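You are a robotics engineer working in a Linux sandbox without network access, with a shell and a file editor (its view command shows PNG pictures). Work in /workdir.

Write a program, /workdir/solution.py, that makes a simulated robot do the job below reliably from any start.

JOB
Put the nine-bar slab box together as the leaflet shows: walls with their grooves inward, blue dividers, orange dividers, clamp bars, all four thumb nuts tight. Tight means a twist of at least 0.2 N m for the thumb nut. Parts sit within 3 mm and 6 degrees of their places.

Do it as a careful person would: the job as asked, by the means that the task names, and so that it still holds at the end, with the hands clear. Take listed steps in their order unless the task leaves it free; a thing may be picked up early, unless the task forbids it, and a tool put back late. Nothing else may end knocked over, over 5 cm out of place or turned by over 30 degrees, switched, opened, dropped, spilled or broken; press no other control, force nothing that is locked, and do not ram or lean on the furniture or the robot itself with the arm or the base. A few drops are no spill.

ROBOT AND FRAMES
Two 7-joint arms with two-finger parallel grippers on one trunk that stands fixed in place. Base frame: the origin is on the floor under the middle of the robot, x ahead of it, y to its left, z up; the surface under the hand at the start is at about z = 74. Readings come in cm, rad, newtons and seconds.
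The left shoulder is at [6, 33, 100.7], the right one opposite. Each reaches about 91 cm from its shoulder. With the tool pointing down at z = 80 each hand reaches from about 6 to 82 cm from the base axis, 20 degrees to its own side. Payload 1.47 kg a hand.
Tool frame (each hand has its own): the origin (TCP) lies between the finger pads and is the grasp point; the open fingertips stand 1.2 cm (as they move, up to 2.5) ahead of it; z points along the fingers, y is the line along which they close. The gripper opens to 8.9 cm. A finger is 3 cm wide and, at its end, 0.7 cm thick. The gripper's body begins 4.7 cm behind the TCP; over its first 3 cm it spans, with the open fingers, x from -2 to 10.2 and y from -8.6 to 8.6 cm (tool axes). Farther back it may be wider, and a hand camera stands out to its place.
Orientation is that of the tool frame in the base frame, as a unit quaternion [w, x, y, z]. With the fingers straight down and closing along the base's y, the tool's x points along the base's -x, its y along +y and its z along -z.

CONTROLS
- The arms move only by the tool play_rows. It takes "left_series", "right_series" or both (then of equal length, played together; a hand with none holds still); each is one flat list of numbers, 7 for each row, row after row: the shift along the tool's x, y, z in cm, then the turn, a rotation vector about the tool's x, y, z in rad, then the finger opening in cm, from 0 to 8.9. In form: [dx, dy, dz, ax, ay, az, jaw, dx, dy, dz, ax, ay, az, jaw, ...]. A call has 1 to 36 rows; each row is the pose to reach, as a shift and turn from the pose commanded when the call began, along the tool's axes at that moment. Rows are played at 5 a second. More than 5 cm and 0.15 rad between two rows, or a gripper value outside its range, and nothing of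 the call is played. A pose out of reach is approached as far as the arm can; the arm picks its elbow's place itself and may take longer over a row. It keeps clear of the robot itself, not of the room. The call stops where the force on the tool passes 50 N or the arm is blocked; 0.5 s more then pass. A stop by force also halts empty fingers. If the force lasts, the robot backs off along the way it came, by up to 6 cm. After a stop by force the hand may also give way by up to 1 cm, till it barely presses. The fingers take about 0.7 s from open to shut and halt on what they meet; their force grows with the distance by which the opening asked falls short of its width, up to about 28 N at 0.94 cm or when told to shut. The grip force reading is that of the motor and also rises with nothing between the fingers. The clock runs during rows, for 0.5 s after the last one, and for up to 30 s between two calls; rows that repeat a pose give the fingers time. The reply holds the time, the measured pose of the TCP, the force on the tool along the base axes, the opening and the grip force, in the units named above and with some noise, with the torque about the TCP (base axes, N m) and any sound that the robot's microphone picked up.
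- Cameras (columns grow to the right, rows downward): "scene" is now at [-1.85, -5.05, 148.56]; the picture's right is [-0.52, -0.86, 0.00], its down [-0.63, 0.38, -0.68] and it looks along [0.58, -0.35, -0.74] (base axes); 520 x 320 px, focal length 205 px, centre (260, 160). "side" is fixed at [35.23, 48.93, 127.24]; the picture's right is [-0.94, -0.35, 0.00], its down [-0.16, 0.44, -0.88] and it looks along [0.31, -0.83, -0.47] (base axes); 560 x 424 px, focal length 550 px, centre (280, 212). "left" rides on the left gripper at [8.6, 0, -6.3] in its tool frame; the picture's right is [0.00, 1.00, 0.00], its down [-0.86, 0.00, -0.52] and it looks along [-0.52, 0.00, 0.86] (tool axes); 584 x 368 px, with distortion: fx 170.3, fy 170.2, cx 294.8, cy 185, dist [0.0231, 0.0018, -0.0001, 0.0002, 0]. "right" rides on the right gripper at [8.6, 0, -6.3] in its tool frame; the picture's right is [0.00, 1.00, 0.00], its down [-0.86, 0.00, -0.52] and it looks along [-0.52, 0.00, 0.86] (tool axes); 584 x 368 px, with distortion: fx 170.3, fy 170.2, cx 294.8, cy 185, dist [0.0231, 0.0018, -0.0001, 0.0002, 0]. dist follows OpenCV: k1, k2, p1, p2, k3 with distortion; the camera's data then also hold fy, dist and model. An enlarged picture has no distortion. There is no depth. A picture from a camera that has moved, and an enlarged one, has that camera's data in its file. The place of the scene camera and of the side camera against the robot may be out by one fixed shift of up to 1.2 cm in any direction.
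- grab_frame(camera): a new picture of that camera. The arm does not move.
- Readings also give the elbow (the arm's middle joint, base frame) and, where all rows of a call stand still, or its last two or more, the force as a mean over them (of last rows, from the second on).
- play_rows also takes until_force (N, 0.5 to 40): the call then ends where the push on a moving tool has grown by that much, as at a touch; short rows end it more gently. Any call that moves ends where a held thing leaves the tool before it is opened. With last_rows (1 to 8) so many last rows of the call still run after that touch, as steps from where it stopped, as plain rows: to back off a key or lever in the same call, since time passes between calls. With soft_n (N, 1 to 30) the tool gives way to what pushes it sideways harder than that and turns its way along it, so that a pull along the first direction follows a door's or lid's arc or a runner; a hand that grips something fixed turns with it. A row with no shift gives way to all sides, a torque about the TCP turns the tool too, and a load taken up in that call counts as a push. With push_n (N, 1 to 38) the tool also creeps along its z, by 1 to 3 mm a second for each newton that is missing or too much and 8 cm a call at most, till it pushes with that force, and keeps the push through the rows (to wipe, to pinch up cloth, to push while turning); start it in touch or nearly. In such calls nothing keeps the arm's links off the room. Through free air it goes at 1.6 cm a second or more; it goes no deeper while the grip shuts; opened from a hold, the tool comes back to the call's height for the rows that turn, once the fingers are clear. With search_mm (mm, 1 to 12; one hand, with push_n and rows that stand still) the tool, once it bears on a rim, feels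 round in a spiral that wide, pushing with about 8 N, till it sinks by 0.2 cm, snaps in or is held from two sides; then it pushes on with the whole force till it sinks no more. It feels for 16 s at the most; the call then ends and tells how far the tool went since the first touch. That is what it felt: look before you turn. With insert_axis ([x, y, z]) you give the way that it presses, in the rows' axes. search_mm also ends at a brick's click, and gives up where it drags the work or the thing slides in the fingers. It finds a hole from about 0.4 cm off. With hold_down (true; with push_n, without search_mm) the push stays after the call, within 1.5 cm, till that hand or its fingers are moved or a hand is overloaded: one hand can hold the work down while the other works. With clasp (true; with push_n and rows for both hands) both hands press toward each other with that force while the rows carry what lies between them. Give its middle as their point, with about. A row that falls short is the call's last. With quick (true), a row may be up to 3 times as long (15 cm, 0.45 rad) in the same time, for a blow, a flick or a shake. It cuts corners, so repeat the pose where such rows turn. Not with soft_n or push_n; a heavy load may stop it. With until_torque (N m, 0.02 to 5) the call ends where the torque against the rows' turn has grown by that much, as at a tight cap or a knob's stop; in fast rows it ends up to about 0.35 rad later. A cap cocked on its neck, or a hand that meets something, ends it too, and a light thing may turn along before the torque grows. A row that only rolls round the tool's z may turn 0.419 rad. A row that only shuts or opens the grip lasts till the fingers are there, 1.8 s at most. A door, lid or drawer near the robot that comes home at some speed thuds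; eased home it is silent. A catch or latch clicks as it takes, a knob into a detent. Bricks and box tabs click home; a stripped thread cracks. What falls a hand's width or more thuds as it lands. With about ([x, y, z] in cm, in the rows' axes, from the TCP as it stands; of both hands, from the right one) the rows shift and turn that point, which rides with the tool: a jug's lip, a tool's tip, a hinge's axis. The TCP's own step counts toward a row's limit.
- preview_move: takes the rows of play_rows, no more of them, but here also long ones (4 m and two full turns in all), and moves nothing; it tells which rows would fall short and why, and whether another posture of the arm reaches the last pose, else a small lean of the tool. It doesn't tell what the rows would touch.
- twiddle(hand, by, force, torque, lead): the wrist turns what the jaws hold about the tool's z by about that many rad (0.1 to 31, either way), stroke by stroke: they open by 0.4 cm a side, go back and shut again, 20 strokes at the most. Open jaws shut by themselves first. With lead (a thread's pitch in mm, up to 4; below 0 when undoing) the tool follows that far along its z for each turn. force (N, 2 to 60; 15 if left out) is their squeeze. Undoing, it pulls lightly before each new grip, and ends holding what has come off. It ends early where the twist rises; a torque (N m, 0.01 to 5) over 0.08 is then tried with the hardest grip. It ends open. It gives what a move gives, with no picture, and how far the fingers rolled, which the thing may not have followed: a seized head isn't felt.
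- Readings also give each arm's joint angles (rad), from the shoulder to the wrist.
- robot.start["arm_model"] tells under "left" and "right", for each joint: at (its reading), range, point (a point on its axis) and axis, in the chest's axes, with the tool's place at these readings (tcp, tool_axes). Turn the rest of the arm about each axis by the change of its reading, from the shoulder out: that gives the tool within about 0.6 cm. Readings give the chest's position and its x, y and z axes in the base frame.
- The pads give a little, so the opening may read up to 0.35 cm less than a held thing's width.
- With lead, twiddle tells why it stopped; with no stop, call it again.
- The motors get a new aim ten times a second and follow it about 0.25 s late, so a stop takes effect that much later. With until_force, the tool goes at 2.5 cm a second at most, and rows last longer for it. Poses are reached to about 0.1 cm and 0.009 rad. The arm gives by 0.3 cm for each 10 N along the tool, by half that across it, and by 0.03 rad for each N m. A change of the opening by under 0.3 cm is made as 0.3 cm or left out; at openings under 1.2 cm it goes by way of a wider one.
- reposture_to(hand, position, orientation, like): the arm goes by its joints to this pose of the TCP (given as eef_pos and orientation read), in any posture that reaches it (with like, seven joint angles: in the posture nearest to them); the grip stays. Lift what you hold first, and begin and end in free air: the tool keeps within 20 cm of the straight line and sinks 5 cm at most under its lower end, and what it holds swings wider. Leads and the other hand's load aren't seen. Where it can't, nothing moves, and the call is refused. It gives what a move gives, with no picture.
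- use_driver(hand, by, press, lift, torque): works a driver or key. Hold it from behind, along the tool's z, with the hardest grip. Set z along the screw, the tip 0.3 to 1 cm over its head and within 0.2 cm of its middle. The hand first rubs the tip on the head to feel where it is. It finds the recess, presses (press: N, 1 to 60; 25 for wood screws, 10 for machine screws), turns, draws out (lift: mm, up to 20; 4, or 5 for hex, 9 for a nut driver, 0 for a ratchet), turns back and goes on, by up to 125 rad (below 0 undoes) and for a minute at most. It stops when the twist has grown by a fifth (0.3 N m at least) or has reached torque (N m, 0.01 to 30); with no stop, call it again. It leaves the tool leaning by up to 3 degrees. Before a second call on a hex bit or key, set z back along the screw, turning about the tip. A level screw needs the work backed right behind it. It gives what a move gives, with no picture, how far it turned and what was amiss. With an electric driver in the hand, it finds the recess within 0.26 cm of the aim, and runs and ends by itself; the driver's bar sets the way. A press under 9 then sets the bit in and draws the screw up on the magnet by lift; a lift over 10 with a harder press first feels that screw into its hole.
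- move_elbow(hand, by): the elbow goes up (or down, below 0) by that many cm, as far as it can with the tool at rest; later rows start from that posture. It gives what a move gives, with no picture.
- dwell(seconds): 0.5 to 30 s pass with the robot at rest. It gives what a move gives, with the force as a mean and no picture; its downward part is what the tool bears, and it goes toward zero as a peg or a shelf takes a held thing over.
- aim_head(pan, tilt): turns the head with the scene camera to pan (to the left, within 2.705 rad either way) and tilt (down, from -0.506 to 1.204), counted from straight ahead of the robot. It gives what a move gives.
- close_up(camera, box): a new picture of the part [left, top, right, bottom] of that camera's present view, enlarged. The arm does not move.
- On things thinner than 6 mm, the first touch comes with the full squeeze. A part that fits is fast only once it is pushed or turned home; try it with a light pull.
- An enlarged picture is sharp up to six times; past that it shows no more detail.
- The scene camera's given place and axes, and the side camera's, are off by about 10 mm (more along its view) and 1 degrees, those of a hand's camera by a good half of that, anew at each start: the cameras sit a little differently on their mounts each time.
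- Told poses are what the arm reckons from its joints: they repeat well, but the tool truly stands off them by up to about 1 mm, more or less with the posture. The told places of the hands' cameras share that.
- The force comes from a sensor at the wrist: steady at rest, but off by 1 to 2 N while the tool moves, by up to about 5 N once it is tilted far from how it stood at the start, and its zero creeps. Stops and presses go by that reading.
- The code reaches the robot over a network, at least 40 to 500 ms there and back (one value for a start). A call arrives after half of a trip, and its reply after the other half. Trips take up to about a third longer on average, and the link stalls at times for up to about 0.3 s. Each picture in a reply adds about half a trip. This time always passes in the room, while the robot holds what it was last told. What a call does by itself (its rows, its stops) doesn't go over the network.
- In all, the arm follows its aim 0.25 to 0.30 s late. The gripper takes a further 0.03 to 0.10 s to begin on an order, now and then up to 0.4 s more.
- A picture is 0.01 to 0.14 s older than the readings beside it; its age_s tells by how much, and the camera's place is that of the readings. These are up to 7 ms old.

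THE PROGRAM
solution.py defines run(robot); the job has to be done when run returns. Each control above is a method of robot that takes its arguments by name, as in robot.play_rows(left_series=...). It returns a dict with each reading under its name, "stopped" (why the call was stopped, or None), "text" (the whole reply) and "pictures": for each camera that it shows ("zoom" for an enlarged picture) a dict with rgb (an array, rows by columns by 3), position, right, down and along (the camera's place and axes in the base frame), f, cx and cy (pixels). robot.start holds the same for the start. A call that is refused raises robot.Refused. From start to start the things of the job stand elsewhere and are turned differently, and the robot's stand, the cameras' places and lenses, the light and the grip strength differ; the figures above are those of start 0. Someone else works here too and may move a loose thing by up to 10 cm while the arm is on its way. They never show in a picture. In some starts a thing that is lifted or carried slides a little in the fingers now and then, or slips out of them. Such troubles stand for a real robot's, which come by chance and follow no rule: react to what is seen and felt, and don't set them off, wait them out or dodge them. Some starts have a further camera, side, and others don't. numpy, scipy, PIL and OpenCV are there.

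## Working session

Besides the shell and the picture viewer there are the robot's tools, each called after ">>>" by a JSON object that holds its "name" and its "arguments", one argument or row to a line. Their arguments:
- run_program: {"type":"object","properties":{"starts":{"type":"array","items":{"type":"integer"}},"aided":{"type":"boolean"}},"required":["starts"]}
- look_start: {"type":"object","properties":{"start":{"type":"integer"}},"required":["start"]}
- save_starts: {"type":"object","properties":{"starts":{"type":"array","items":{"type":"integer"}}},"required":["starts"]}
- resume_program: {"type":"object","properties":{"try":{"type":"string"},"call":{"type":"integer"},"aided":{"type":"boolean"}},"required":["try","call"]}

Start 0 reads:
clock: 0.0
left_eef_pos: [38.58, 6.73, 108.4]
left_orientation: [-0.001, 0.0, 1.0, 0.0]
left_ft_force: [0.0, 0.0, 0.0]
left_ft_torque: [0.0, 0.0, 0.0]
left_finger_gap: 8.88
left_finger_force: 0.1
left_joint angles: [0.698, -0.201, -0.017, 1.92, -0.002, 1.426, -2.461]
left_elbow: [5.5, 33.49, 130.48]
right_eef_pos: [47.93, -45.69, 106.91]
right_orientation: [0.0, 0.0, 1.0, 0.0]
right_ft_force: [0.0, 0.0, 0.0]
right_ft_torque: [0.0, 0.0, 0.0]
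right_finger_gap: 8.88
right_finger_force: 0.1
right_joint angles: [-1.073, -0.19, 0.703, 1.901, 0.126, 1.389, 2.74]
right_elbow: [8.2, -29.91, 130.2]
chest position: [0.01, 0.02, 100.7]
chest axes: [[1.0, 0.0004, 0.0], [-0.0004, 1.0, 0.0], [0.0, 0.0, 1.0]]
head pan, tilt: [-0.543, 0.829]
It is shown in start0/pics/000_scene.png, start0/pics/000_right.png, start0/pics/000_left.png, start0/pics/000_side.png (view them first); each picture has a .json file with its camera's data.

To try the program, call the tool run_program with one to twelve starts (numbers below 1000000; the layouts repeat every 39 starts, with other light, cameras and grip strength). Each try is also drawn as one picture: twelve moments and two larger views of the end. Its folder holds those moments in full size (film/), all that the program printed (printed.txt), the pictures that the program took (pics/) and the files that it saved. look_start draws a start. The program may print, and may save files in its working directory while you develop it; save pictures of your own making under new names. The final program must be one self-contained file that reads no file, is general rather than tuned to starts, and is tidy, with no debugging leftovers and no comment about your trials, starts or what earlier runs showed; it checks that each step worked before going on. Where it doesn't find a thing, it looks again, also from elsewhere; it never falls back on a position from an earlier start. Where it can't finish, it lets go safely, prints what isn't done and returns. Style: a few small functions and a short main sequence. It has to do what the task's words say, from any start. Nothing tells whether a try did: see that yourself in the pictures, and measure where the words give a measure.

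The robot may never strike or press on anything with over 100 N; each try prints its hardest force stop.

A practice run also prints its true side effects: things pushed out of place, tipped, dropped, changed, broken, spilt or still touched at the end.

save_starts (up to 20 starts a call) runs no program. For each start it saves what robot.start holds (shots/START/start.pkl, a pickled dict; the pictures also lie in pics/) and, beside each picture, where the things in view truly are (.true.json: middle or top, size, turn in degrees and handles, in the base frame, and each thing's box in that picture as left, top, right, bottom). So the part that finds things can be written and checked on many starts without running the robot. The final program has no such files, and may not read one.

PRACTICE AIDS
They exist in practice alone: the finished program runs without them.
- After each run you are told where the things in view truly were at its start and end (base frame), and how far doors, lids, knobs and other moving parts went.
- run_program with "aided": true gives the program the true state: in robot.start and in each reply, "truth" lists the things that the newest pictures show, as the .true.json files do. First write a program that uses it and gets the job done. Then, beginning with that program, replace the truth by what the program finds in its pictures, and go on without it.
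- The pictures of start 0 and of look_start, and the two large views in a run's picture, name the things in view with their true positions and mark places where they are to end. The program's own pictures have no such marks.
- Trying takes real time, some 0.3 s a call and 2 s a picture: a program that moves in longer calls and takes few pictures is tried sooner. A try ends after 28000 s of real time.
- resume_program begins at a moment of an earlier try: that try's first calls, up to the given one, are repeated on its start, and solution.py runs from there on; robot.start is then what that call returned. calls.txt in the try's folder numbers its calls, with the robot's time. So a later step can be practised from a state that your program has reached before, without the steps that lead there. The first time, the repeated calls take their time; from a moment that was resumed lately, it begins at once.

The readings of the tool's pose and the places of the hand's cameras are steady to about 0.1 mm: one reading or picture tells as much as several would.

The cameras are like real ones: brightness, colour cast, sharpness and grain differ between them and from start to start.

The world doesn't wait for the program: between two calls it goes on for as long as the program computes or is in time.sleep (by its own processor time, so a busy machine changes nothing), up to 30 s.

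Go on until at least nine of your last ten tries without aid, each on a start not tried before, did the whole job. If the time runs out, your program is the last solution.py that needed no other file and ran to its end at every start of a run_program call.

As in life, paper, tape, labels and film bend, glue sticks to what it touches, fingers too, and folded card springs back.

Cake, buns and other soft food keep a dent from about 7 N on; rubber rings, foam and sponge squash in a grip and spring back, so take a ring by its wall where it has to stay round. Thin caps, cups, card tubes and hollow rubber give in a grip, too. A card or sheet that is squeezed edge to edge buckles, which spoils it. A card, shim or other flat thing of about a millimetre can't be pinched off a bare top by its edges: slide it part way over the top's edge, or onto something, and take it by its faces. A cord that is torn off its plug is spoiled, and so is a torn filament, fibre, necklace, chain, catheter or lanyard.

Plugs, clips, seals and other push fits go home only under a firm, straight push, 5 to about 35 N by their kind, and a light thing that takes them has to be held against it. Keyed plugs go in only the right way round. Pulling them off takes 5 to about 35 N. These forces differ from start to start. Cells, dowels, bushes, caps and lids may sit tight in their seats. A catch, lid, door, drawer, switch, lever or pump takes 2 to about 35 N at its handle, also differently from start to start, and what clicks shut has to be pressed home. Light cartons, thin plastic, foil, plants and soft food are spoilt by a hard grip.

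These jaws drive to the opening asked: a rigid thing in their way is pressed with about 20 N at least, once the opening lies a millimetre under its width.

```bash
cd /workdir; ls -laR . | head -50; cat start0/pics/*.json; nproc; free -g; python3 -c "import numpy, scipy, cv2, PIL; print(numpy.__version__, scipy.__version__, cv2.__version__, PIL.__version__)"; python3 --version; pip list 2>/dev/null
```

```text
.:
total 16
drwxr-xr-x  4 agent agent 4096 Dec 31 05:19 .
drwxr-xr-x 22 root  root  4096 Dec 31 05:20 ..
drwxr-xr-x  2 agent agent 4096 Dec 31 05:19 pics
drwxr-xr-x  3 agent agent 4096 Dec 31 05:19 start0

./pics:
total 8
drwxr-xr-x 2 agent agent 4096 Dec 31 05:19 .
drwxr-xr-x 4 agent agent 4096 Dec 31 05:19 ..

./start0:
total 12
drwxr-xr-x 3 agent agent 4096 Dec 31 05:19 .
drwxr-xr-x 4 agent agent 4096 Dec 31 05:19 ..
drwxr-xr-x 2 agent agent 4096 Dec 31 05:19 pics

./start0/pics:
total 1332
drwxr-xr-x 2 agent agent   4096 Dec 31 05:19 .
drwxr-xr-x 3 agent agent   4096 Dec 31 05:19 ..
-rw-r--r-- 1 agent agent    270 Jan  1  1970 000_left.json
-rw-r--r-- 1 agent agent 330583 Jan  1  1970 000_left.png
-rw-r--r-- 1 agent agent    269 Jan  1  1970 000_right.json
-rw-r--r-- 1 agent agent 344776 Jan  1  1970 000_right.png
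-rw-r--r-- 1 agent agent    196 Jan  1  1970 000_scene.json
-rw-r--r-- 1 agent agent 293326 Jan  1  1970 000_scene.png
-rw-r--r-- 1 agent agent    196 Jan  1  1970 000_side.json
-rw-r--r-- 1 agent agent 364175 Jan  1  1970 000_side.png
{"position": [30.03, 6.7, 114.69], "right": [0.0018, 1.0, 0.0003], "down": [0.8565, -0.0017, 0.5161], "along": [0.5161, -0.0007, -0.8565], "f": 170.3, "cx": 294.8, "cy": 185.0, "fy": 170.2, "dist": [0.0231, 0.0018, -0.0001, 0.0002, 0], "model": "radial", "age_s": 0.093}{"position": [39.21, -45.79, 113.32], "right": [0.0, 1.0, 0.0002], "down": [0.8552, -0.0002, 0.5182], "along": [0.5182, 0.0002, -0.8552], "f": 170.3, "cx": 294.8, "cy": 185.0, "fy": 170.2, "dist": [0.0231, 0.0018, -0.0001, 0.0002, 0], "model": "radial", "age_s": 0.091}{"position": [-1.85, -5.05, 148.56], "right": [-0.5163, -0.8564, 0.0], "down": [-0.631, 0.3804, -0.6762], "along": [0.5791, -0.3491, -0.7367], "f": 205.2, "cx": 260.0, "cy": 160.0, "age_s": 0.111}{"position": [35.23, 48.93, 127.24], "right": [-0.9361, -0.3518, 0.0], "down": [-0.1645, 0.4377, -0.8839], "along": [0.311, -0.8274, -0.4676], "f": 550.4, "cx": 280.0, "cy": 212.0, "age_s": 0.091}2
               total        used        free      shared  buff/cache   available
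Mem:               3           0           3           0           0           3
Swap:              0           0           0
2.3.5 1.16.1 4.12.0 12.3.0
Python 3.13.15
```

View /workdir/start0/pics/000_scene.png

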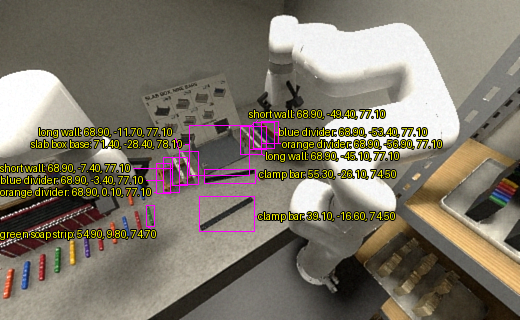

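View /workdir/start0/pics/000_right.png

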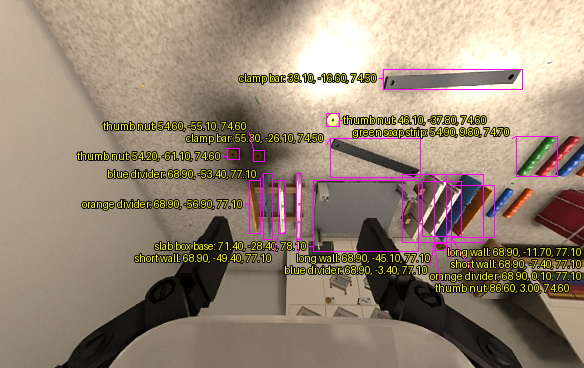

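View /workdir/start0/pics/000_left.png

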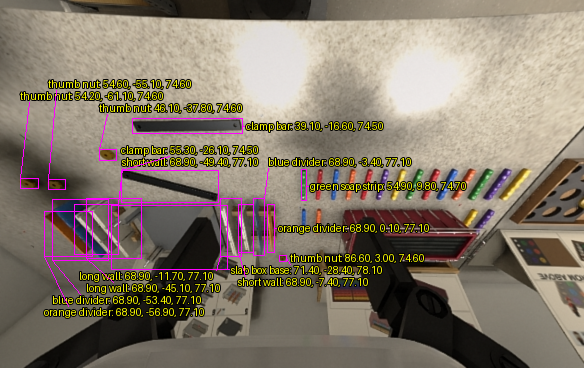

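View /workdir/start0/pics/000_side.png

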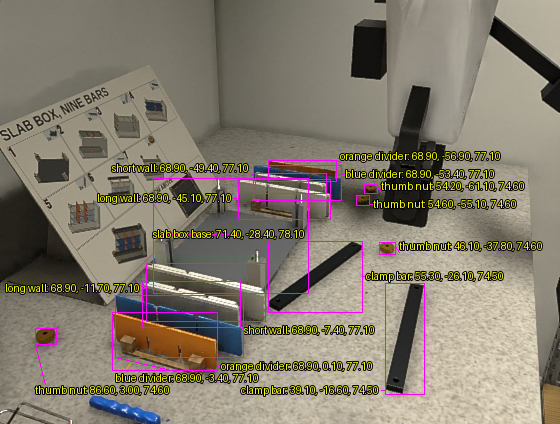

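>>> {"name": "save_starts", "arguments": {
  "starts": [0,1,2,3,4,5,6,7,8,9,10,11,12,13,14,15,16,17,18,19]
}}

```text
shots/0: start.pkl, pics/000_scene.true.json, pics/000_right.true.json, pics/000_left.true.json, pics/000_side.true.json
shots/1: start.pkl, pics/000_scene.true.json, pics/000_right.true.json, pics/000_left.true.json, pics/000_side.true.json
shots/2: start.pkl, pics/000_scene.true.json, pics/000_right.true.json, pics/000_left.true.json, pics/000_side.true.json
shots/3: start.pkl, pics/000_scene.true.json, pics/000_right.true.json, pics/000_left.true.json, pics/000_side.true.json
shots/4: start.pkl, pics/000_scene.true.json, pics/000_right.true.json, pics/000_left.true.json, pics/000_side.true.json
shots/5: start.pkl, pics/000_scene.true.json, pics/000_right.true.json, pics/000_left.true.json, pics/000_side.true.json
shots/6: start.pkl, pics/000_scene.true.json, pics/000_right.true.json, pics/000_left.true.json, pics/000_side.true.json
shots/7: start.pkl, pics/000_scene.true.json, pics/000_right.true.json, pics/000_left.true.json, pics/000_side.true.json
shots/8: start.pkl, pics/000_scene.true.json, pics/000_right.true.json, pics/000_left.true.json, pics/000_side.true.json
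shots/9: start.pkl, pics/000_scene.true.json, pics/000_right.true.json, pics/000_left.true.json, pics/000_side.true.json
shots/10: start.pkl, pics/000_scene.true.json, pics/000_right.true.json, pics/000_left.true.json, pics/000_side.true.json
shots/11: start.pkl, pics/000_scene.true.json, pics/000_right.true.json, pics/000_left.true.json, pics/000_side.true.json
shots/12: start.pkl, pics/000_scene.true.json, pics/000_right.true.json, pics/000_left.true.json, pics/000_side.true.json
shots/13: start.pkl, pics/000_scene.true.json, pics/000_right.true.json, pics/000_left.true.json, pics/000_side.true.json
shots/14: start.pkl, pics/000_scene.true.json, pics/000_right.true.json, pics/000_left.true.json, pics/000_side.true.json
shots/15: start.pkl, pics/000_scene.true.json, pics/000_right.true.json, pics/000_left.true.json, pics/000_side.true.json
shots/16: start.pkl, pics/000_scene.true.json, pics/000_right.true.json, pics/000_left.true.json, pics/000_side.true.json
shots/17: start.pkl, pics/000_scene.true.json, pics/000_right.true.json, pics/000_left.true.json, pics/000_side.true.json
shots/18: start.pkl, pics/000_scene.true.json, pics/000_right.true.json, pics/000_left.true.json, pics/000_side.true.json
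shots/19: start.pkl, pics/000_scene.true.json, pics/000_right.true.json, pics/000_left.true.json, pics/000_side.true.json
```

>>> {"name": "save_starts", "arguments": {
  "starts": [20,21,22,23,24,25,26,27,28,29,30,31,32,33,34,35,36,37,38,39]
}}

```text
shots/20: start.pkl, pics/000_scene.true.json, pics/000_right.true.json, pics/000_left.true.json, pics/000_side.true.json
shots/21: start.pkl, pics/000_scene.true.json, pics/000_right.true.json, pics/000_left.true.json, pics/000_side.true.json
shots/22: start.pkl, pics/000_scene.true.json, pics/000_right.true.json, pics/000_left.true.json, pics/000_side.true.json
shots/23: start.pkl, pics/000_scene.true.json, pics/000_right.true.json, pics/000_left.true.json, pics/000_side.true.json
shots/24: start.pkl, pics/000_scene.true.json, pics/000_right.true.json, pics/000_left.true.json, pics/000_side.true.json
shots/25: start.pkl, pics/000_scene.true.json, pics/000_right.true.json, pics/000_left.true.json, pics/000_side.true.json
shots/26: start.pkl, pics/000_scene.true.json, pics/000_right.true.json, pics/000_left.true.json, pics/000_side.true.json
shots/27: start.pkl, pics/000_scene.true.json, pics/000_right.true.json, pics/000_left.true.json, pics/000_side.true.json
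shots/28: start.pkl, pics/000_scene.true.json, pics/000_right.true.json, pics/000_left.true.json, pics/000_side.true.json
shots/29: start.pkl, pics/000_scene.true.json, pics/000_right.true.json, pics/000_left.true.json, pics/000_side.true.json
shots/30: start.pkl, pics/000_scene.true.json, pics/000_right.true.json, pics/000_left.true.json, pics/000_side.true.json
shots/31: start.pkl, pics/000_scene.true.json, pics/000_right.true.json, pics/000_left.true.json, pics/000_side.true.json
shots/32: start.pkl, pics/000_scene.true.json, pics/000_right.true.json, pics/000_left.true.json, pics/000_side.true.json
shots/33: start.pkl, pics/000_scene.true.json, pics/000_right.true.json, pics/000_left.true.json, pics/000_side.true.json
shots/34: start.pkl, pics/000_scene.true.json, pics/000_right.true.json, pics/000_left.true.json, pics/000_side.true.json
shots/35: start.pkl, pics/000_scene.true.json, pics/000_right.true.json, pics/000_left.true.json, pics/000_side.true.json
shots/36: start.pkl, pics/000_scene.true.json, pics/000_right.true.json, pics/000_left.true.json, pics/000_side.true.json
shots/37: start.pkl, pics/000_scene.true.json, pics/000_right.true.json, pics/000_left.true.json, pics/000_side.true.json
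shots/38: start.pkl, pics/000_scene.true.json, pics/000_right.true.json, pics/000_left.true.json, pics/000_side.true.json
shots/39: start.pkl, pics/000_scene.true.json, pics/000_right.true.json, pics/000_left.true.json, pics/000_side.true.json
```

```bash
cd /workdir; ls shots/0 shots/0/pics; cat shots/0/pics/000_right.true.json; echo; python3 -c "
import pickle
d=pickle.load(open('shots/0/start.pkl','rb'))
for k,v in d.items():
    if k!='pictures': print(k, v)
print({k:list(v) for k,v in d['pictures'].items()})
"
```

```text
shots/0:
pics
start.pkl

shots/0/pics:
000_left.json
000_left.png
000_left.true.json
000_right.json
000_right.png
000_right.true.json
000_scene.json
000_scene.png
000_scene.true.json
000_side.json
000_side.png
000_side.true.json
{"time_s": 0.0, "things": [{"name": "slab box base", "centre": [71.4, -28.4, 78.1], "size": [23.4, 19.2, 8.2], "yaw": -90.0, "tilt": 0, "foot_top_z": [74.0, 82.2], "box": [313, 180, 418, 251]}, {"name": "long wall", "centre": [68.9, -11.7, 77.1], "size": [19.5, 1.2, 5.0], "yaw": 0.0, "tilt": 0, "foot_top_z": [74.6, 79.6], "box": [402, 174, 446, 242]}, {"name": "long wall", "centre": [68.9, -45.1, 77.1], "size": [19.5, 1.2, 5.0], "yaw": -180.0, "tilt": 0, "foot_top_z": [74.6, 79.6], "box": [296, 173, 301, 239]}, {"name": "short wall", "centre": [68.9, -7.4, 77.1], "size": [15.3, 1.2, 5.0], "yaw": 0.0, "tilt": 0, "foot_top_z": [74.6, 79.6], "box": [422, 181, 461, 236]}, {"name": "short wall", "centre": [68.9, -49.4, 77.1], "size": [15.3, 1.2, 5.0], "yaw": -180.0, "tilt": 0, "foot_top_z": [74.6, 79.6], "box": [278, 180, 285, 233]}, {"name": "blue divider", "centre": [68.9, -3.4, 77.1], "size": [19.6, 0.3, 4.9], "yaw": 0.0, "tilt": 0, "foot_top_z": [74.6, 79.5], "box": [434, 174, 483, 242]}, {"name": "blue divider", "centre":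 [68.9, -53.4, 77.1], "size": [19.6, 0.3, 4.9], "yaw": -180.0, "tilt": 0, "foot_top_z": [74.6, 79.5], "box": [263, 173, 272, 239]}, {"name": "orange divider", "centre": [68.9, 0.1, 77.1], "size": [15.4, 0.3, 4.9], "yaw": 0.0, "tilt": 0, "foot_top_z": [74.6, 79.5], "box": [451, 185, 494, 237]}, {"name": "orange divider", "centre": [68.9, -56.9, 77.1], "size": [15.4, 0.3, 4.9], "yaw": -180.0, "tilt": 0, "foot_top_z": [74.6, 79.5], "box": [249, 180, 260, 233]}, {"name": "clamp bar", "centre": [55.3, -26.1, 74.5], "size": [23.4, 2.2, 1.0], "yaw": 71.0, "tilt": 0, "foot_top_z": [74.0, 75.0], "box": [330, 138, 420, 177]}, {"name": "clamp bar", "centre": [39.1, -16.6, 74.5], "size": [23.4, 2.2, 1.0], "yaw": 91.0, "tilt": 0, "foot_top_z": [74.0, 75.0], "box": [383, 69, 522, 89]}, {"name": "thumb nut", "centre": [46.1, -37.8, 74.6], "size": [2.6, 2.6, 1.2], "yaw": 155.0, "tilt": 0, "foot_top_z": [74.0, 75.2], "box": [326, 113, 339, 126]}, {"name": "thumb nut", "centre": [86.6, 3.0, 74.6], "size": [2.6, 2.6, 1.2], "yaw": -80.0, "tilt": 0, "foot_top_z": [74.0, 75.2], "box": [435, 243, 446, 250]}, {"name": "thumb nut", "centre": [54.2, -61.1, 74.6], "size": [2.6, 2.6, 1.2], "yaw": 164.0, "tilt": 0, "foot_top_z": [74.0, 75.2], "box": [227, 148, 239, 159]}, {"name": "thumb nut", "centre": [54.6, -55.1, 74.6], "size": [2.6, 2.6, 1.2], "yaw": -68.0, "tilt": 0, "foot_top_z": [74.0, 75.2], "box": [253, 150, 264, 161]}, {"name": "green soap strip", "centre": [54.9, 9.8, 74.7], "size": [9.5, 1.3, 1.5], "yaw": 0.0, "tilt": 0, "foot_top_z": [74.0, 75.5], "box": [516, 136, 557, 176]}]}
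stopped None
text clock: 0.0
left_eef_pos: [38.58, 6.73, 108.4]
left_orientation: [-0.001, 0.0, 1.0, 0.0]
left_ft_force: [0.0, 0.0, 0.0]
left_ft_torque: [0.0, 0.0, 0.0]
left_finger_gap: 8.88
left_finger_force: 0.1
left_joint angles: [0.698, -0.201, -0.017, 1.92, -0.002, 1.426, -2.461]
left_elbow: [5.5, 33.49, 130.48]
right_eef_pos: [47.93, -45.69, 106.91]
right_orientation: [0.0, 0.0, 1.0, 0.0]
right_ft_force: [0.0, 0.0, 0.0]
right_ft_torque: [0.0, 0.0, 0.0]
right_finger_gap: 8.88
right_finger_force: 0.1
right_joint angles: [-1.073, -0.19, 0.703, 1.901, 0.126, 1.389, 2.74]
right_elbow: [8.2, -29.91, 130.2]
chest position: [0.01, 0.02, 100.7]
chest axes: [[1.0, 0.0004, 0.0], [-0.0004, 1.0, 0.0], [0.0, 0.0, 1.0]]
head pan, tilt: [-0.543, 0.829]
clock 0.0
left_eef_pos [38.58, 6.73, 108.4]
left_orientation [-0.001, 0.0, 1.0, 0.0]
left_ft_force [0.0, 0.0, 0.0]
left_ft_torque [0.0, 0.0, 0.0]
left_finger_gap 8.88
left_finger_force 0.1
left_joint angles [0.698, -0.201, -0.017, 1.92, -0.002, 1.426, -2.461]
left_elbow [5.5, 33.49, 130.48]
right_eef_pos [47.93, -45.69, 106.91]
right_orientation [0.0, 0.0, 1.0, 0.0]
right_ft_force [0.0, 0.0, 0.0]
right_ft_torque [0.0, 0.0, 0.0]
right_finger_gap 8.88
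right_finger_force 0.1
right_joint angles [-1.073, -0.19, 0.703, 1.901, 0.126, 1.389, 2.74]
right_elbow [8.2, -29.91, 130.2]
chest position [0.01, 0.02, 100.7]
chest axes [[1.0, 0.0004, 0.0], [-0.0004, 1.0, 0.0], [0.0, 0.0, 1.0]]
head pan, tilt [-0.543, 0.829]
arm_model {'left': {'at': [0.69761, -0.20124, -0.01658, 1.91916, -0.00262, 1.42558, -2.46091], 'range': [[-3.05433, 3.05433], [-2.02458, 2.05949], [-3.05433, 3.05433], [-0.05236, 3.15905], [-3.05433, 3.05433], [-1.65806, 3.10669], [-3.05433, 3.05433]], 'point': [[6.0, 33.0, 0.0], [6.0, 33.0, 0.0], [1.51, 36.76, 28.71], [5.51, 33.53, 29.76], [32.71, 11.48, 32.4], [32.71, 11.48, 32.4], [38.6, 6.7, 22.69]], 'axis': [[0.0, 0.0, -1.0], [0.6424, 0.7664, 0.0], [0.1532, -0.1284, -0.9798], [0.6298, 0.7768, -0.0033], [-0.7681, 0.6234, 0.1466], [0.6301, 0.7765, -0.0008], [0.0019, -0.0006, 1.0]], 'slides': [False, False, False, False, False, False, False], 'tcp': [38.57, 6.7, 7.71], 'tool_axes': [[-1.0, 0.001, 0.0019], [0.001, 1.0, 0.0006], [-0.0019, 0.0006, -1.0]]}, 'right': {'at': [-1.07303, -0.19059, 0.70424, 1.90014, 0.12584, 1.38858, 2.74052], 'range': [[-3.05433, 3.05433], [-2.02458, 2.05949], [-3.05433, 3.05433], [-0.05236, 3.15905], [-3.05433, 3.05433], [-1.65806, 3.10669], [-3.05433, 3.05433]], 'point': [[6.0, -33.0, 0.0], [6.0, -33.0, 0.0], [3.35, -28.12, 28.77], [8.21, -29.95, 29.53], [40.89, -42.74, 30.89], [40.89, -42.74, 30.89], [47.89, -45.7, 21.19]], 'axis': [[0.0, 0.0, 1.0], [0.8787, 0.4774, 0.0], [-0.0905, 0.1665, 0.9819], [0.3662, 0.9224, -0.1227], [0.9056, -0.3835, -0.181], [0.3901, 0.9208, 0.0007], [0.0006, 0.0005, -1.0]], 'slides': [False, False, False, False, False, False, False], 'tcp': [47.9, -45.69, 6.21], 'tool_axes': [[-1.0, -0.0003, -0.0006], [-0.0003, 1.0, 0.0005], [0.0006, 0.0005, -1.0]]}}
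{'scene': ['position', 'right', 'down', 'along', 'f', 'cx', 'cy', 'age_s', 'rgb'], 'right': ['position', 'right', 'down', 'along', 'f', 'cx', 'cy', 'fy', 'dist', 'model', 'age_s', 'rgb'], 'left': ['position', 'right', 'down', 'along', 'f', 'cx', 'cy', 'fy', 'dist', 'model', 'age_s', 'rgb'], 'side': ['position', 'right', 'down', 'along', 'f', 'cx', 'cy', 'age_s', 'rgb']}
```

```bash
cd /workdir; mkdir -p dev; cat > dev/truths.py <<'E'
import json,glob,pickle
def load(s):
    out=[]
    for f in sorted(glob.glob(f'/workdir/shots/{s}/pics/*.true.json')):
        for t in json.load(open(f))['things']:
            if not any(o['name']==t['name'] and o['centre']==t['centre'] for o in out): out.append(t)
    return out
if __name__=='__main__':
  for s in range(40):
    T=load(s)
    d=pickle.load(open(f'/workdir/shots/{s}/start.pkl','rb'))
    print('==',s,list(d['pictures']),d['left_eef_pos'],d['right_eef_pos'],d['head pan, tilt'],d['chest position'])
    names=sorted(set(t['name'] for t in T))
    print('  ',' | '.join(n.replace('divider','d').replace('slab box ','')+' '+' '.join(f"({t['centre'][0]:.0f},{t['centre'][1]:.0f},{t.get('yaw'):.0f})" for t in T if t['name']==n) for n in names))
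E
python3 dev/truths.py
```

```text
== 0 ['scene', 'right', 'left', 'side'] [38.58, 6.73, 108.4] [47.93, -45.69, 106.91] [-0.543, 0.829] [0.01, 0.02, 100.7]
   blue d (69,-3,0) (69,-53,-180) | clamp bar (55,-26,71) (39,-17,91) | green soap strip (55,10,0) | long wall (69,-12,0) (69,-45,-180) | orange d (69,0,0) (69,-57,-180) | short wall (69,-7,0) (69,-49,-180) | base (71,-28,-90) | thumb nut (46,-38,155) (87,3,-80) (54,-61,164) (55,-55,-68)
== 1 ['scene', 'right', 'left', 'side'] [42.47, 49.44, 106.75] [45.98, -47.11, 107.89] [-0.267, 0.855] [0.02, 0.01, 100.69]
   blue d (69,-3,0) (69,-53,-180) | clamp bar (52,-12,-113) (49,-43,-51) | green soap strip (55,40,-1) | long wall (69,-12,0) (69,-45,-180) | orange d (69,0,0) (69,-57,-180) | short wall (69,-7,0) (69,-49,-180) | base (71,-30,-95) | thumb nut (80,3,-48) (49,4,157) (56,-64,54) (72,-64,-178)
== 2 ['scene', 'right', 'left', 'side'] [45.98, -5.16, 99.91] [31.9, -47.91, 102.89] [-0.475, 0.848] [0.0, 0.02, 100.69]
   blue d (69,-13,0) (69,-63,-180) | clamp bar (47,-44,1) (46,-28,-125) | green soap strip (55,-0,0) | long wall (69,-22,0) (69,-55,-180) | orange d (69,-10,0) (69,-67,-180) | short wall (69,-17,0) (69,-59,-180) | base (72,-37,-91) | thumb nut (43,-50,174) (47,-9,-155) (50,-52,-152) (55,-60,-128)
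== 3 ['scene', 'right', 'left', 'side'] [52.19, 1.55, 105.81] [46.28, -44.39, 99.82] [-0.321, 0.892] [0.0, 0.01, 100.7]
   blue d (69,-8,0) (69,-58,-180) | clamp bar (41,-25,-79) (52,-40,-89) | green soap strip (55,5,0) | long wall (69,-17,0) (69,-50,-180) | orange d (69,-5,0) (69,-62,-180) | short wall (69,-12,0) (69,-54,-180) | base (69,-35,-100) | thumb nut (47,-2,-152) (48,-14,-148) (42,-47,-22) (65,-70,-3)
== 4 ['scene', 'right', 'left', 'side'] [43.72, 46.64, 105.46] [48.43, -43.45, 103.94] [-0.283, 0.852] [0.01, -0.01, 100.68]
   blue d (69,-3,0) (69,-53,-180) | clamp bar (45,-26,-96) (53,-19,-91) | green soap strip (55,40,-1) | long wall (69,-12,0) (69,-45,-180) | orange d (69,0,0) (69,-57,-180) | short wall (69,-7,0) (69,-49,-180) | base (72,-28,-87) | thumb nut (53,6,66) (58,-21,-94) (58,-32,-155) (50,-43,-103)
== 5 ['scene', 'right', 'left', 'side'] [46.25, -1.5, 105.71] [43.7, -46.86, 101.24] [-0.374, 0.866] [0.0, 0.01, 100.69]
   blue d (69,-3,0) (69,-53,-180) | clamp bar (56,-26,-90) (51,-28,-86) | green soap strip (55,10,0) | long wall (69,-12,0) (69,-45,-180) | orange d (69,0,0) (69,-57,-180) | short wall (69,-7,0) (69,-49,-180) | base (71,-29,-91) | thumb nut (39,-21,-162) (47,-9,159) (54,-50,6) (59,-65,-119)
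== 6 ['scene', 'right', 'left', 'side'] [46.28, -0.82, 107.17] [45.4, -45.29, 110.15] [-0.244, 0.874] [0.02, 0.0, 100.71]
   blue d (69,-3,0) (69,-53,-180) | clamp bar (54,-24,-93) (42,-26,101) | green soap strip (55,10,0) | long wall (69,-12,0) (69,-45,-180) | orange d (69,0,0) (69,-57,-180) | short wall (69,-7,0) (69,-49,-180) | base (71,-28,-90) | thumb nut (66,6,-82) (54,-8,-19) (50,-45,-145) (55,-40,-80)
== 7 ['scene', 'right', 'left', 'side'] [46.28, -0.5, 106.68] [41.28, -49.0, 103.96] [-0.374, 0.845] [0.01, -0.0, 100.71]
   blue d (69,-3,0) (69,-53,-180) | clamp bar (54,-34,-96) (44,-43,110) | green soap strip (55,10,0) | long wall (69,-12,0) (69,-45,-180) | orange d (69,0,0) (69,-57,-180) | short wall (69,-7,0) (69,-49,-180) | base (70,-28,-90) | thumb nut (79,4,-73) (48,-15,98) (55,-62,-139) (78,-61,-136)
== 8 ['scene', 'right', 'left', 'side'] [46.27, 2.03, 109.65] [40.93, -49.28, 102.14] [-0.562, 0.726] [0.0, 0.0, 100.7]
   blue d (69,-8,0) (69,-58,-180) | clamp bar (39,-31,-102) (54,-32,-92) | green soap strip (55,5,0) | long wall (69,-17,0) (69,-50,-180) | orange d (69,-5,0) (69,-62,-180) | short wall (69,-12,0) (69,-54,-180) | base (69,-33,-95) | thumb nut (58,-12,36) (51,-6,111) (41,-54,-177) (64,-67,89)
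== 9 ['scene', 'right', 'left', 'side'] [46.22, -1.14, 103.44] [44.64, -43.71, 104.45] [-0.436, 0.866] [0.01, 0.02, 100.71]
   blue d (69,-3,0) (69,-53,-180) | clamp bar (57,-27,-88) (52,-28,-87) | green soap strip (55,10,0) | long wall (69,-12,0) (69,-45,-180) | orange d (69,0,0) (69,-57,-180) | short wall (69,-7,0) (69,-49,-180) | base (70,-29,-92) | thumb nut (52,-56,138) (42,-19,154) (42,-46,-124) (48,-46,-153)
== 10 ['scene', 'right', 'left', 'side'] [46.22, 2.24, 102.4] [43.88, -40.41, 101.14] [-0.326, 0.901] [-0.01, -0.02, 100.71]
   blue d (69,-3,0) (69,-53,-180) | clamp bar (43,-5,59) (36,-46,-73) | green soap strip (55,10,0) | long wall (69,-12,0) (69,-45,-180) | orange d (69,0,0) (69,-57,-180) | short wall (69,-7,0) (69,-49,-180) | base (68,-30,-82) | thumb nut (59,5,-38) (48,-19,153) (45,-55,-92) (63,-67,139)
== 11 ['scene', 'right', 'left', 'side'] [43.58, 46.89, 109.3] [42.05, -48.39, 105.73] [-0.454, 0.815] [0.0, 0.01, 100.7]
   blue d (69,-3,0) (69,-53,-180) | clamp bar (58,-28,-92) (50,-35,-82) | green soap strip (55,40,-1) | long wall (69,-12,0) (69,-45,-180) | orange d (69,0,0) (69,-57,-180) | short wall (69,-7,0) (69,-49,-180) | base (72,-29,-89) | thumb nut (42,-14,-101) (47,-15,95) (68,-69,10) (54,-56,40)
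== 12 ['scene', 'right', 'left', 'side'] [38.92, 3.74, 108.26] [41.99, -48.13, 107.24] [-0.361, 0.855] [0.0, -0.01, 100.7]
   blue d (69,-3,0) (69,-53,-180) | clamp bar (57,-28,-90) (51,-27,-80) | green soap strip (55,10,0) | long wall (69,-12,0) (69,-45,-180) | orange d (69,0,0) (69,-57,-180) | short wall (69,-7,0) (69,-49,-180) | base (70,-30,-88) | thumb nut (52,-3,-103) (53,-10,-163) (42,-21,-84) (56,-60,-179)
== 13 ['scene', 'right', 'left', 'side'] [46.26, 1.49, 108.66] [41.93, -45.64, 109.47] [-0.433, 0.894] [-0.0, 0.0, 100.68]
   blue d (69,-3,0) (69,-53,-180) | clamp bar (45,-18,172) (52,-46,-92) | green soap strip (55,10,0) | long wall (69,-12,0) (69,-45,-180) | orange d (69,0,0) (69,-57,-180) | short wall (69,-7,0) (69,-49,-180) | base (70,-27,-86) | thumb nut (54,-6,86) (42,-6,-134) (42,-45,160) (42,-39,28)
== 14 ['scene', 'right', 'left', 'side'] [43.6, 46.82, 104.6] [45.9, -44.74, 102.6] [-0.641, 0.937] [0.01, 0.0, 100.71]
   blue d (69,-3,0) (69,-53,-180) | clamp bar (46,-23,-89) (53,-36,-92) | green soap strip (55,40,-1) | long wall (69,-12,0) (69,-45,-180) | orange d (69,0,0) (69,-57,-180) | short wall (69,-7,0) (69,-49,-180) | base (71,-28,-90) | thumb nut (81,0,-19) (56,-20,-56) (61,-64,-100) (58,-29,-113)
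== 15 ['scene', 'right', 'left', 'side'] [49.52, -0.93, 99.8] [38.6, -36.88, 108.3] [-0.29, 0.859] [-0.01, 0.01, 100.7]
   blue d (69,-3,0) (69,-53,-180) | clamp bar (56,-28,98) (47,-14,-95) | green soap strip (55,10,0) | long wall (69,-12,0) (69,-45,-180) | orange d (69,0,0) (69,-57,-180) | red soap strip (55,14,-1) | short wall (69,-7,0) (69,-49,-180) | base (71,-28,-90) | thumb nut (59,5,41) (44,-43,151) (59,-63,12)
== 16 ['scene', 'right', 'left', 'side'] [46.31, -0.74, 108.98] [23.66, -68.96, 104.74] [-0.4, 0.869] [0.0, -0.01, 100.69]
   blue d (69,-3,0) (69,-53,-180) | clamp bar (57,-28,-90) (41,-36,-126) | green soap strip (55,10,0) | long wall (69,-12,0) (69,-45,-180) | orange d (69,0,0) (69,-57,-180) | short wall (69,-7,0) (69,-49,-180) | base (71,-28,86) | thumb nut (47,-9,-14) (48,-1,154) (52,-64,48) (47,-60,89)
== 17 ['scene', 'right', 'left', 'side'] [39.04, -3.04, 104.77] [39.36, -50.56, 110.01] [-0.723, 0.923] [-0.01, -0.01, 100.69]
   blue d (69,-13,0) (69,-63,-180) | clamp bar (55,-43,-91) (45,-20,-28) | green soap strip (55,-0,0) | long wall (69,-22,0) (69,-55,-180) | orange d (69,-10,0) (69,-67,-180) | short wall (69,-17,0) (69,-59,-180) | base (70,-37,-90) | thumb nut (50,-10,52) (42,-49,-31) (47,-44,-81) (53,-62,-137)
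== 18 ['scene', 'right', 'left', 'side'] [43.79, 46.25, 105.66] [39.09, -34.12, 108.88] [-0.354, 0.874] [-0.01, 0.0, 100.71]
   blue d (69,-3,0) (69,-53,-180) | clamp bar (57,-28,-90) (50,-28,-77) | green soap strip (55,40,-1) | long wall (69,-12,0) (69,-45,-180) | orange d (69,0,0) (69,-57,-180) | short wall (69,-7,0) (69,-49,-180) | base (71,-27,83) | thumb nut (53,-2,21) (39,-22,-165) (51,-50,-27) (39,-39,-102)
== 19 ['scene', 'right', 'left', 'side'] [50.21, 7.87, 108.25] [40.85, -39.28, 103.59] [-0.349, 0.883] [-0.01, -0.01, 100.69]
   blue d (69,-3,0) (69,-53,-180) | clamp bar (56,-27,-78) (44,-10,-92) | green soap strip (55,10,0) | long wall (69,-12,0) (69,-45,-180) | orange d (69,0,0) (69,-57,-180) | short wall (69,-7,0) (69,-49,-180) | base (71,-29,-90) | thumb nut (45,-37,-16) (59,6,9) (56,-54,-100) (50,-47,173)
== 20 ['scene', 'right', 'left', 'side'] [46.25, 1.2, 103.13] [34.67, -39.75, 110.69] [-0.318, 0.862] [-0.0, -0.0, 100.7]
   blue d (69,-3,0) (69,-53,-180) | clamp bar (58,-27,-93) (44,-37,-39) | green soap strip (55,10,0) | long wall (69,-12,0) (69,-45,-180) | orange d (69,0,0) (69,-57,-180) | short wall (69,-7,0) (69,-49,-180) | base (71,-28,-92) | thumb nut (58,4,132) (48,-6,42) (66,-70,-156) (55,-54,63)
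== 21 ['scene', 'right', 'left', 'side'] [54.93, 7.64, 102.8] [47.77, -39.73, 103.58] [-0.26, 0.885] [0.0, 0.01, 100.7]
   blue d (69,-3,0) (69,-53,-180) | clamp bar (56,-14,90) (52,-34,-91) | green soap strip (55,10,0) | long wall (69,-12,0) (69,-45,-180) | orange d (69,0,0) (69,-57,-180) | short wall (69,-7,0) (69,-49,-180) | base (70,-29,-86) | thumb nut (47,-45,153) (48,-8,-105) (37,-19,-169) (87,-63,-143)
== 22 ['scene', 'right', 'left', 'side'] [42.9, 48.61, 100.09] [40.11, -40.11, 104.19] [-0.276, 0.908] [0.0, 0.0, 100.69]
   blue d (69,-3,0) (69,-53,-180) | clamp bar (59,-27,-91) (40,-24,-50) | green soap strip (55,40,-1) | long wall (69,-12,0) (69,-45,-180) | orange d (69,0,0) (69,-57,-180) | short wall (69,-7,0) (69,-49,-180) | base (71,-30,-89) | thumb nut (53,-54,-78) (57,2,133) (52,-14,-13) (58,-61,165)
== 23 ['scene', 'right', 'left', 'side'] [39.03, 2.73, 107.28] [47.09, -44.81, 100.05] [-0.386, 0.895] [0.0, -0.01, 100.71]
   blue d (69,-3,0) (69,-53,-180) | clamp bar (43,-14,-72) (42,-39,5) | green soap strip (55,10,0) | long wall (69,-12,0) (69,-45,-180) | orange d (69,0,0) (69,-57,-180) | short wall (69,-7,0) (69,-49,-180) | base (70,-29,-82) | thumb nut (55,-17,-72) (53,-9,54) (55,-46,77) (56,-66,-153)
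== 24 ['scene', 'right', 'left', 'side'] [39.01, 3.44, 106.22] [35.36, -45.09, 110.68] [-0.408, 0.899] [-0.01, 0.01, 100.7]
   blue d (69,-3,0) (69,-53,-180) | clamp bar (38,-18,102) (55,-35,-84) | green soap strip (55,10,0) | long wall (69,-12,0) (69,-45,-180) | orange d (69,0,0) (69,-57,-180) | short wall (69,-7,0) (69,-49,-180) | base (70,-29,-94) | thumb nut (40,-1,-12) (48,-22,-158) (49,-61,-28) (50,-52,-56)
== 25 ['scene', 'right', 'left', 'side'] [39.08, -2.61, 104.99] [43.96, -44.59, 109.01] [-0.319, 0.806] [-0.03, 0.0, 100.71]
   blue d (74,-8,0) (74,-58,-180) | clamp bar (62,-36,-86) (57,-38,-93) | green soap strip (60,5,0) | long wall (74,-17,0) (74,-50,-180) | orange d (74,-5,0) (74,-62,-180) | short wall (74,-12,0) (74,-54,-180) | base (76,-35,-94) | thumb nut (59,-12,-64) (51,-11,87) (48,-28,126) (52,-39,92)
== 26 ['scene', 'right', 'left', 'side'] [46.29, 1.45, 102.8] [44.79, -45.81, 102.87] [-0.335, 0.876] [0.01, -0.0, 100.7]
   blue d (69,-3,0) (69,-53,-180) | clamp bar (44,-49,14) (47,-32,-154) | green soap strip (55,10,0) | long wall (69,-12,0) (69,-45,-180) | orange d (69,0,0) (69,-57,-180) | short wall (69,-7,0) (69,-49,-180) | base (71,-28,-90) | thumb nut (52,-10,-11) (49,-20,-175) (62,-68,160) (85,-57,77)
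== 27 ['scene', 'right', 'left', 'side'] [38.95, 4.47, 104.81] [23.17, -69.19, 102.73] [-0.307, 0.867] [0.02, 0.0, 100.7]
   blue d (69,-3,0) (69,-53,-180) | clamp bar (55,-37,-94) (47,-36,89) | green soap strip (55,10,0) | long wall (69,-12,0) (69,-45,-180) | orange d (69,0,0) (69,-57,-180) | short wall (69,-7,0) (69,-49,-180) | base (71,-27,-89) | thumb nut (44,-8,28) (48,-2,-40) (54,-53,75) (63,-67,-172)
== 28 ['scene', 'right', 'left', 'side'] [45.96, 5.25, 102.11] [41.85, -43.43, 102.32] [-0.288, 0.909] [-0.01, -0.01, 100.69]
   blue d (69,-3,0) (69,-53,-180) | clamp bar (43,-4,118) (40,-37,-57) | green soap strip (55,10,0) | long wall (69,-12,0) (69,-45,-180) | orange d (69,0,0) (69,-57,-180) | short wall (69,-7,0) (69,-49,-180) | base (70,-29,-94) | thumb nut (54,-22,-33) (54,-14,128) (45,-52,-99) (51,-46,90)
== 29 ['scene', 'right', 'left', 'side'] [46.26, -0.27, 104.59] [35.92, -43.94, 110.71] [-0.318, 0.89] [-0.01, -0.02, 100.69]
   blue d (69,-8,0) (69,-58,-180) | clamp bar (54,-44,-86) (38,-44,90) | green soap strip (55,5,0) | long wall (69,-17,0) (69,-50,-180) | orange d (69,-5,0) (69,-62,-180) | short wall (69,-12,0) (69,-54,-180) | base (70,-35,-83) | thumb nut (54,-15,-118) (46,-34,27) (51,-28,114) (42,-27,11)
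== 30 ['scene', 'right', 'left', 'side'] [46.18, 3.05, 97.67] [41.81, -45.21, 106.65] [-0.194, 0.911] [-0.0, -0.01, 100.69]
   blue d (69,-3,0) (69,-53,-180) | clamp bar (38,-28,112) (53,-53,92) | green soap strip (55,10,0) | long wall (69,-12,0) (69,-45,-180) | orange d (69,0,0) (69,-57,-180) | short wall (69,-7,0) (69,-49,-180) | base (67,-28,-94) | thumb nut (54,-2,113) (67,6,154) (51,-11,-41) (67,-64,17)
== 31 ['scene', 'right', 'left', 'side'] [46.27, 0.67, 109.34] [36.09, -42.71, 110.76] [-0.318, 0.923] [-0.01, 0.0, 100.7]
   blue d (69,-3,0) (69,-53,-180) | clamp bar (44,-43,-108) (39,-24,-180) | green soap strip (55,10,0) | long wall (69,-12,0) (69,-45,-180) | orange d (69,0,0) (69,-57,-180) | short wall (69,-7,0) (69,-49,-180) | base (67,-26,-89) | thumb nut (86,0,49) (50,-8,9) (72,-68,-145) (53,-49,-13)
== 32 ['scene', 'right', 'left', 'side'] [39.05, 2.88, 108.76] [44.7, -45.95, 102.18] [-0.337, 0.866] [0.0, 0.0, 100.7]
   blue d (69,-3,0) (69,-53,-180) | clamp bar (55,-32,-88) (60,4,172) | green soap strip (55,10,0) | long wall (69,-12,0) (69,-45,-180) | orange d (69,0,0) (69,-57,-180) | short wall (69,-7,0) (69,-49,-180) | base (71,-27,-89) | thumb nut (41,-20,130) (48,-26,106) (54,-47,136) (48,-53,-92)
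== 33 ['scene', 'right', 'left', 'side'] [38.88, 4.75, 105.7] [23.56, -68.99, 108.48] [-0.377, 0.866] [0.0, -0.01, 100.7]
   blue d (69,-3,0) (69,-53,-180) | clamp bar (57,-28,-87) (45,-16,84) | green soap strip (55,10,0) | long wall (69,-12,0) (69,-45,-180) | orange d (69,0,0) (69,-57,-180) | short wall (69,-7,0) (69,-49,-180) | base (71,-30,-94) | thumb nut (43,-41,168) (53,-3,-141) (52,-43,11) (49,-58,82)
== 34 ['scene', 'right', 'left', 'side'] [38.96, 3.76, 106.81] [38.8, -41.07, 105.88] [-0.33, 0.899] [0.0, -0.01, 100.7]
   blue d (69,-3,0) (69,-53,-180) | clamp bar (56,-28,-91) (42,-19,37) | green soap strip (55,10,0) | long wall (69,-12,0) (69,-45,-180) | orange d (69,0,0) (69,-57,-180) | short wall (69,-7,0) (69,-49,-180) | base (71,-28,-89) | thumb nut (51,-4,143) (57,-7,158) (53,-51,-11) (48,-35,177)
== 35 ['scene', 'right', 'left', 'side'] [53.81, 3.57, 105.01] [45.47, -45.13, 101.75] [-0.555, 0.827] [-0.01, 0.0, 100.7]
   blue d (69,-3,0) (69,-53,-180) | clamp bar (46,-19,165) (47,-38,115) | green soap strip (55,10,0) | long wall (69,-12,0) (69,-45,-180) | orange d (69,0,0) (69,-57,-180) | short wall (69,-7,0) (69,-49,-180) | base (71,-28,-90) | thumb nut (50,-2,-72) (44,2,-132) (74,-66,-11) (58,-40,-31)
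== 36 ['scene', 'right', 'left', 'side'] [43.79, 46.29, 101.01] [40.23, -45.42, 110.47] [-0.588, 0.962] [0.01, -0.01, 100.69]
   blue d (69,-3,0) (69,-53,-180) | clamp bar (41,-46,-138) (43,-12,-139) | green soap strip (55,40,-1) | long wall (69,-12,0) (69,-45,-180) | orange d (69,0,0) (69,-57,-180) | short wall (69,-7,0) (69,-49,-180) | base (69,-28,-93) | thumb nut (46,-28,-71) (53,2,144) (74,-63,-147) (63,-64,146)
== 37 ['scene', 'right', 'left', 'side'] [43.54, 46.89, 100.72] [45.45, -45.18, 101.25] [-0.288, 0.902] [0.0, 0.01, 100.7]
   blue d (69,-8,0) (69,-58,-180) | clamp bar (57,-33,-90) (43,-21,17) | green soap strip (55,35,-1) | long wall (69,-17,0) (69,-50,-180) | orange d (69,-5,0) (69,-62,-180) | short wall (69,-12,0) (69,-54,-180) | base (71,-35,-89) | thumb nut (56,-4,82) (73,1,31) (59,-70,20) (43,-30,76)
== 38 ['scene', 'right', 'left', 'side'] [46.27, -1.98, 107.11] [44.75, -39.56, 101.03] [-0.356, 0.859] [-0.0, -0.02, 100.7]
   blue d (69,-3,0) (69,-53,-180) | clamp bar (56,-18,-88) (44,-49,-94) | green soap strip (55,10,0) | long wall (69,-12,0) (69,-45,-180) | orange d (69,0,0) (69,-57,-180) | short wall (69,-7,0) (69,-49,-180) | base (71,-28,-90) | thumb nut (53,4,-78) (43,-17,115) (41,-28,-126) (52,-36,-176)
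== 39 ['scene', 'right', 'left', 'side'] [39.09, 3.36, 109.72] [46.45, -44.16, 101.58] [-0.326, 0.885] [0.0, 0.0, 100.7]
   blue d (69,-3,0) (69,-53,-180) | clamp bar (55,-26,71) (39,-17,91) | green soap strip (55,10,0) | long wall (69,-12,0) (69,-45,-180) | orange d (69,0,0) (69,-57,-180) | short wall (69,-7,0) (69,-49,-180) | base (71,-28,-90) | thumb nut (46,-38,155) (87,3,-80) (54,-61,164) (55,-55,-68)
```

```bash
cd /workdir; cat > solution.py <<'E'
import numpy as np, os, time
def run(robot):
    print(os.getcwd(), os.listdir('.'))
    print([m for m in dir(robot) if not m.startswith('_')])
    r=robot.close_up(camera='scene', box=[135,70,240,160]); print(r['text']); print({k:(v if k!='rgb' else v.shape) for k,v in r['pictures']['zoom'].items()}, list(r['pictures']))
    r=robot.close_up(camera='side', box=[0,60,220,310]); print({k:(v if k!='rgb' else v.shape) for k,v in r['pictures']['zoom'].items()})
    r=robot.close_up(camera='side', box=[100,240,280,380]); print({k:(v if k!='rgb' else v.shape) for k,v in r['pictures']['zoom'].items()})
    r=robot.close_up(camera='side', box=[200,150,380,290])
    r=robot.close_up(camera='right', box=[240,160,330,260]); print({k:(v if k!='rgb' else v.shape) for k,v in r['pictures']['zoom'].items()})
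    r=robot.close_up(camera='right', box=[300,160,440,260])
    r=robot.grab_frame(camera='right'); print(r['text'], list(r['pictures']))
    r=robot.play_rows(right_series=[0,0,-1,0,0,0,8.9]); print(r['text'], list(r['pictures']), list(r))
E
```

```text
(no output)
```

>>> {"name": "run_program", "arguments": {
  "starts": [0],
  "aided": true
}}

```text
start 0: the program ran to its end; ended at 4 s after 8 calls; force stops 0; side effects: none; picture: runs/003_start0/film.png
truly, at the start (base frame, cm): slab box base middle [71.4, -28.4, 78.1], turned -90.0 degrees; long wall middle [68.9, -11.7, 77.1], turned 0.0 degrees; long wall middle [68.9, -45.1, 77.1], turned -180.0 degrees; short wall middle [68.9, -7.4, 77.1], turned 0.0 degrees; short wall middle [68.9, -49.4, 77.1], turned -180.0 degrees; blue divider middle [68.9, -3.4, 77.1], turned 0.0 degrees; blue divider middle [68.9, -53.4, 77.1], turned -180.0 degrees; orange divider middle [68.9, 0.1, 77.1], turned 0.0 degrees; orange divider middle [68.9, -56.9, 77.1], turned -180.0 degrees; clamp bar middle [55.3, -26.1, 74.5], turned 71.0 degrees; clamp bar middle [39.1, -16.6, 74.5], turned 91.0 degrees; thumb nut middle [46.1, -37.8, 74.6], turned 155.0 degrees; thumb nut middle [86.6, 3.0, 74.6], turned -80.0 degrees; thumb nut middle [54.2, -61.1, 74.6], turned 164.0 degrees; thumb nut middle [54.6, -55.1, 74.6], turned -68.0 degrees; green soap strip middle [54.9, 9.8, 74.7], turned 0.0 degrees
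truly, at the end (base frame, cm): slab box base middle [71.4, -28.4, 78.1], turned -90.0 degrees; long wall middle [68.9, -11.7, 77.1], turned 0.0 degrees; long wall middle [68.9, -45.1, 77.1], turned -180.0 degrees; short wall middle [68.9, -7.4, 77.1], turned 0.0 degrees; short wall middle [68.9, -49.4, 77.1], turned -180.0 degrees; blue divider middle [68.9, -3.4, 77.1], turned 0.0 degrees; blue divider middle [68.9, -53.4, 77.1], turned -180.0 degrees; orange divider middle [68.9, 0.1, 77.1], turned 0.0 degrees; orange divider middle [68.9, -56.9, 77.1], turned -180.0 degrees; clamp bar middle [55.3, -26.1, 74.5], turned 71.0 degrees; clamp bar middle [39.1, -16.6, 74.5], turned 91.0 degrees; thumb nut middle [46.1, -37.8, 74.6], turned 155.0 degrees; thumb nut middle [86.6, 3.0, 74.6], turned -80.0 degrees; thumb nut middle [54.2, -61.1, 74.6], turned 164.0 degrees; thumb nut middle [54.6, -55.1, 74.6], turned -68.0 degrees; green soap strip middle [54.9, 9.8, 74.7], turned 0.0 degrees
/workdir/runs/003_start0 ['.link', 'solution.py', 'printed.txt', 'pics']
['Refused', 'start']
3.56 times; it has an f, cx and cy of its own
{'position': array([ -1.85,  -5.05, 148.56]), 'right': array([-0.5167, -0.8562,  0.    ]), 'down': array([-0.6308,  0.3807, -0.6762]), 'along': array([ 0.5789, -0.3493, -0.7367]), 'f': 729.6, 'cx': 517.8, 'cy': 320.0, 'age_s': 0.091, 'rgb': (320, 520, 3)} ['zoom']
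{'position': array([ 35.23,  48.93, 127.24]), 'right': array([-0.9361, -0.3518,  0.    ]), 'down': array([-0.1645,  0.4377, -0.8839]), 'along': array([ 0.311 , -0.8274, -0.4676]), 'f': 933.4, 'cx': 474.9, 'cy': 257.8, 'age_s': 0.081, 'rgb': (424, 560, 3)}
{'position': array([ 35.23,  48.93, 127.24]), 'right': array([-0.9361, -0.3518,  0.    ]), 'down': array([-0.1645,  0.4377, -0.8839]), 'along': array([ 0.311 , -0.8274, -0.4676]), 'f': 1666.9, 'cx': 552.6, 'cy': -84.8, 'age_s': 0.101, 'rgb': (424, 560, 3)}
{'position': array([ 39.19, -45.81, 113.32]), 'right': array([1.e-04, 1.e+00, 2.e-04]), 'down': array([ 8.552e-01, -2.000e-04,  5.182e-01]), 'along': array([ 5.182e-01,  1.000e-04, -8.552e-01]), 'f': 635.6, 'cx': 328.2, 'cy': 93.4, 'age_s': 0.101, 'rgb': (372, 584, 3)}
taken ['right']
clock: 3.8
left_eef_pos: [38.57, 6.73, 108.4]
left_orientation: [-0.001, 0.0, 1.0, 0.0]
left_ft_force: [0.0, 0.0, -0.2]
left_ft_torque: [-0.01, 0.0, 0.0]
left_finger_gap: 8.88
left_finger_force: 0.0
left_joint angles: [0.698, -0.201, -0.017, 1.92, -0.003, 1.426, -2.461]
left_elbow: [5.5, 33.49, 130.48]
right_eef_pos: [47.88, -45.68, 107.88]
right_orientation: [0.0, 0.0, 1.0, 0.0]
right_ft_force: [0.1, 0.1, 0.0]
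right_ft_torque: [-0.01, 0.02, 0.0]
right_finger_gap: 8.88
right_finger_force: 0.0
right_joint angles: [-1.072, -0.188, 0.7, 1.871, 0.124, 1.415, 2.742]
right_elbow: [8.2, -29.99, 130.2]
right joints allow a turn about the tool's z of: [0.349, -5.76]
chest position: [0.01, 0.02, 100.7]
chest axes: [[1.0, 0.0, 0.0], [0.0, 1.0, 0.0], [0.0, 0.0, 1.0]]
head pan, tilt: [-0.543, 0.829] [] ['stopped', 'text', 'clock', 'left_eef_pos', 'left_orientation', 'left_ft_force', 'left_ft_torque', 'left_finger_gap', 'left_finger_force', 'left_joint angles', 'left_elbow', 'right_eef_pos', 'right_orientation', 'right_ft_force', 'right_ft_torque', 'right_finger_gap', 'right_finger_force', 'right_joint angles', 'right_elbow', "right joints allow a turn about the tool's z of", 'chest position', 'chest axes', 'head pan, tilt', 'truth', 'pictures']
```

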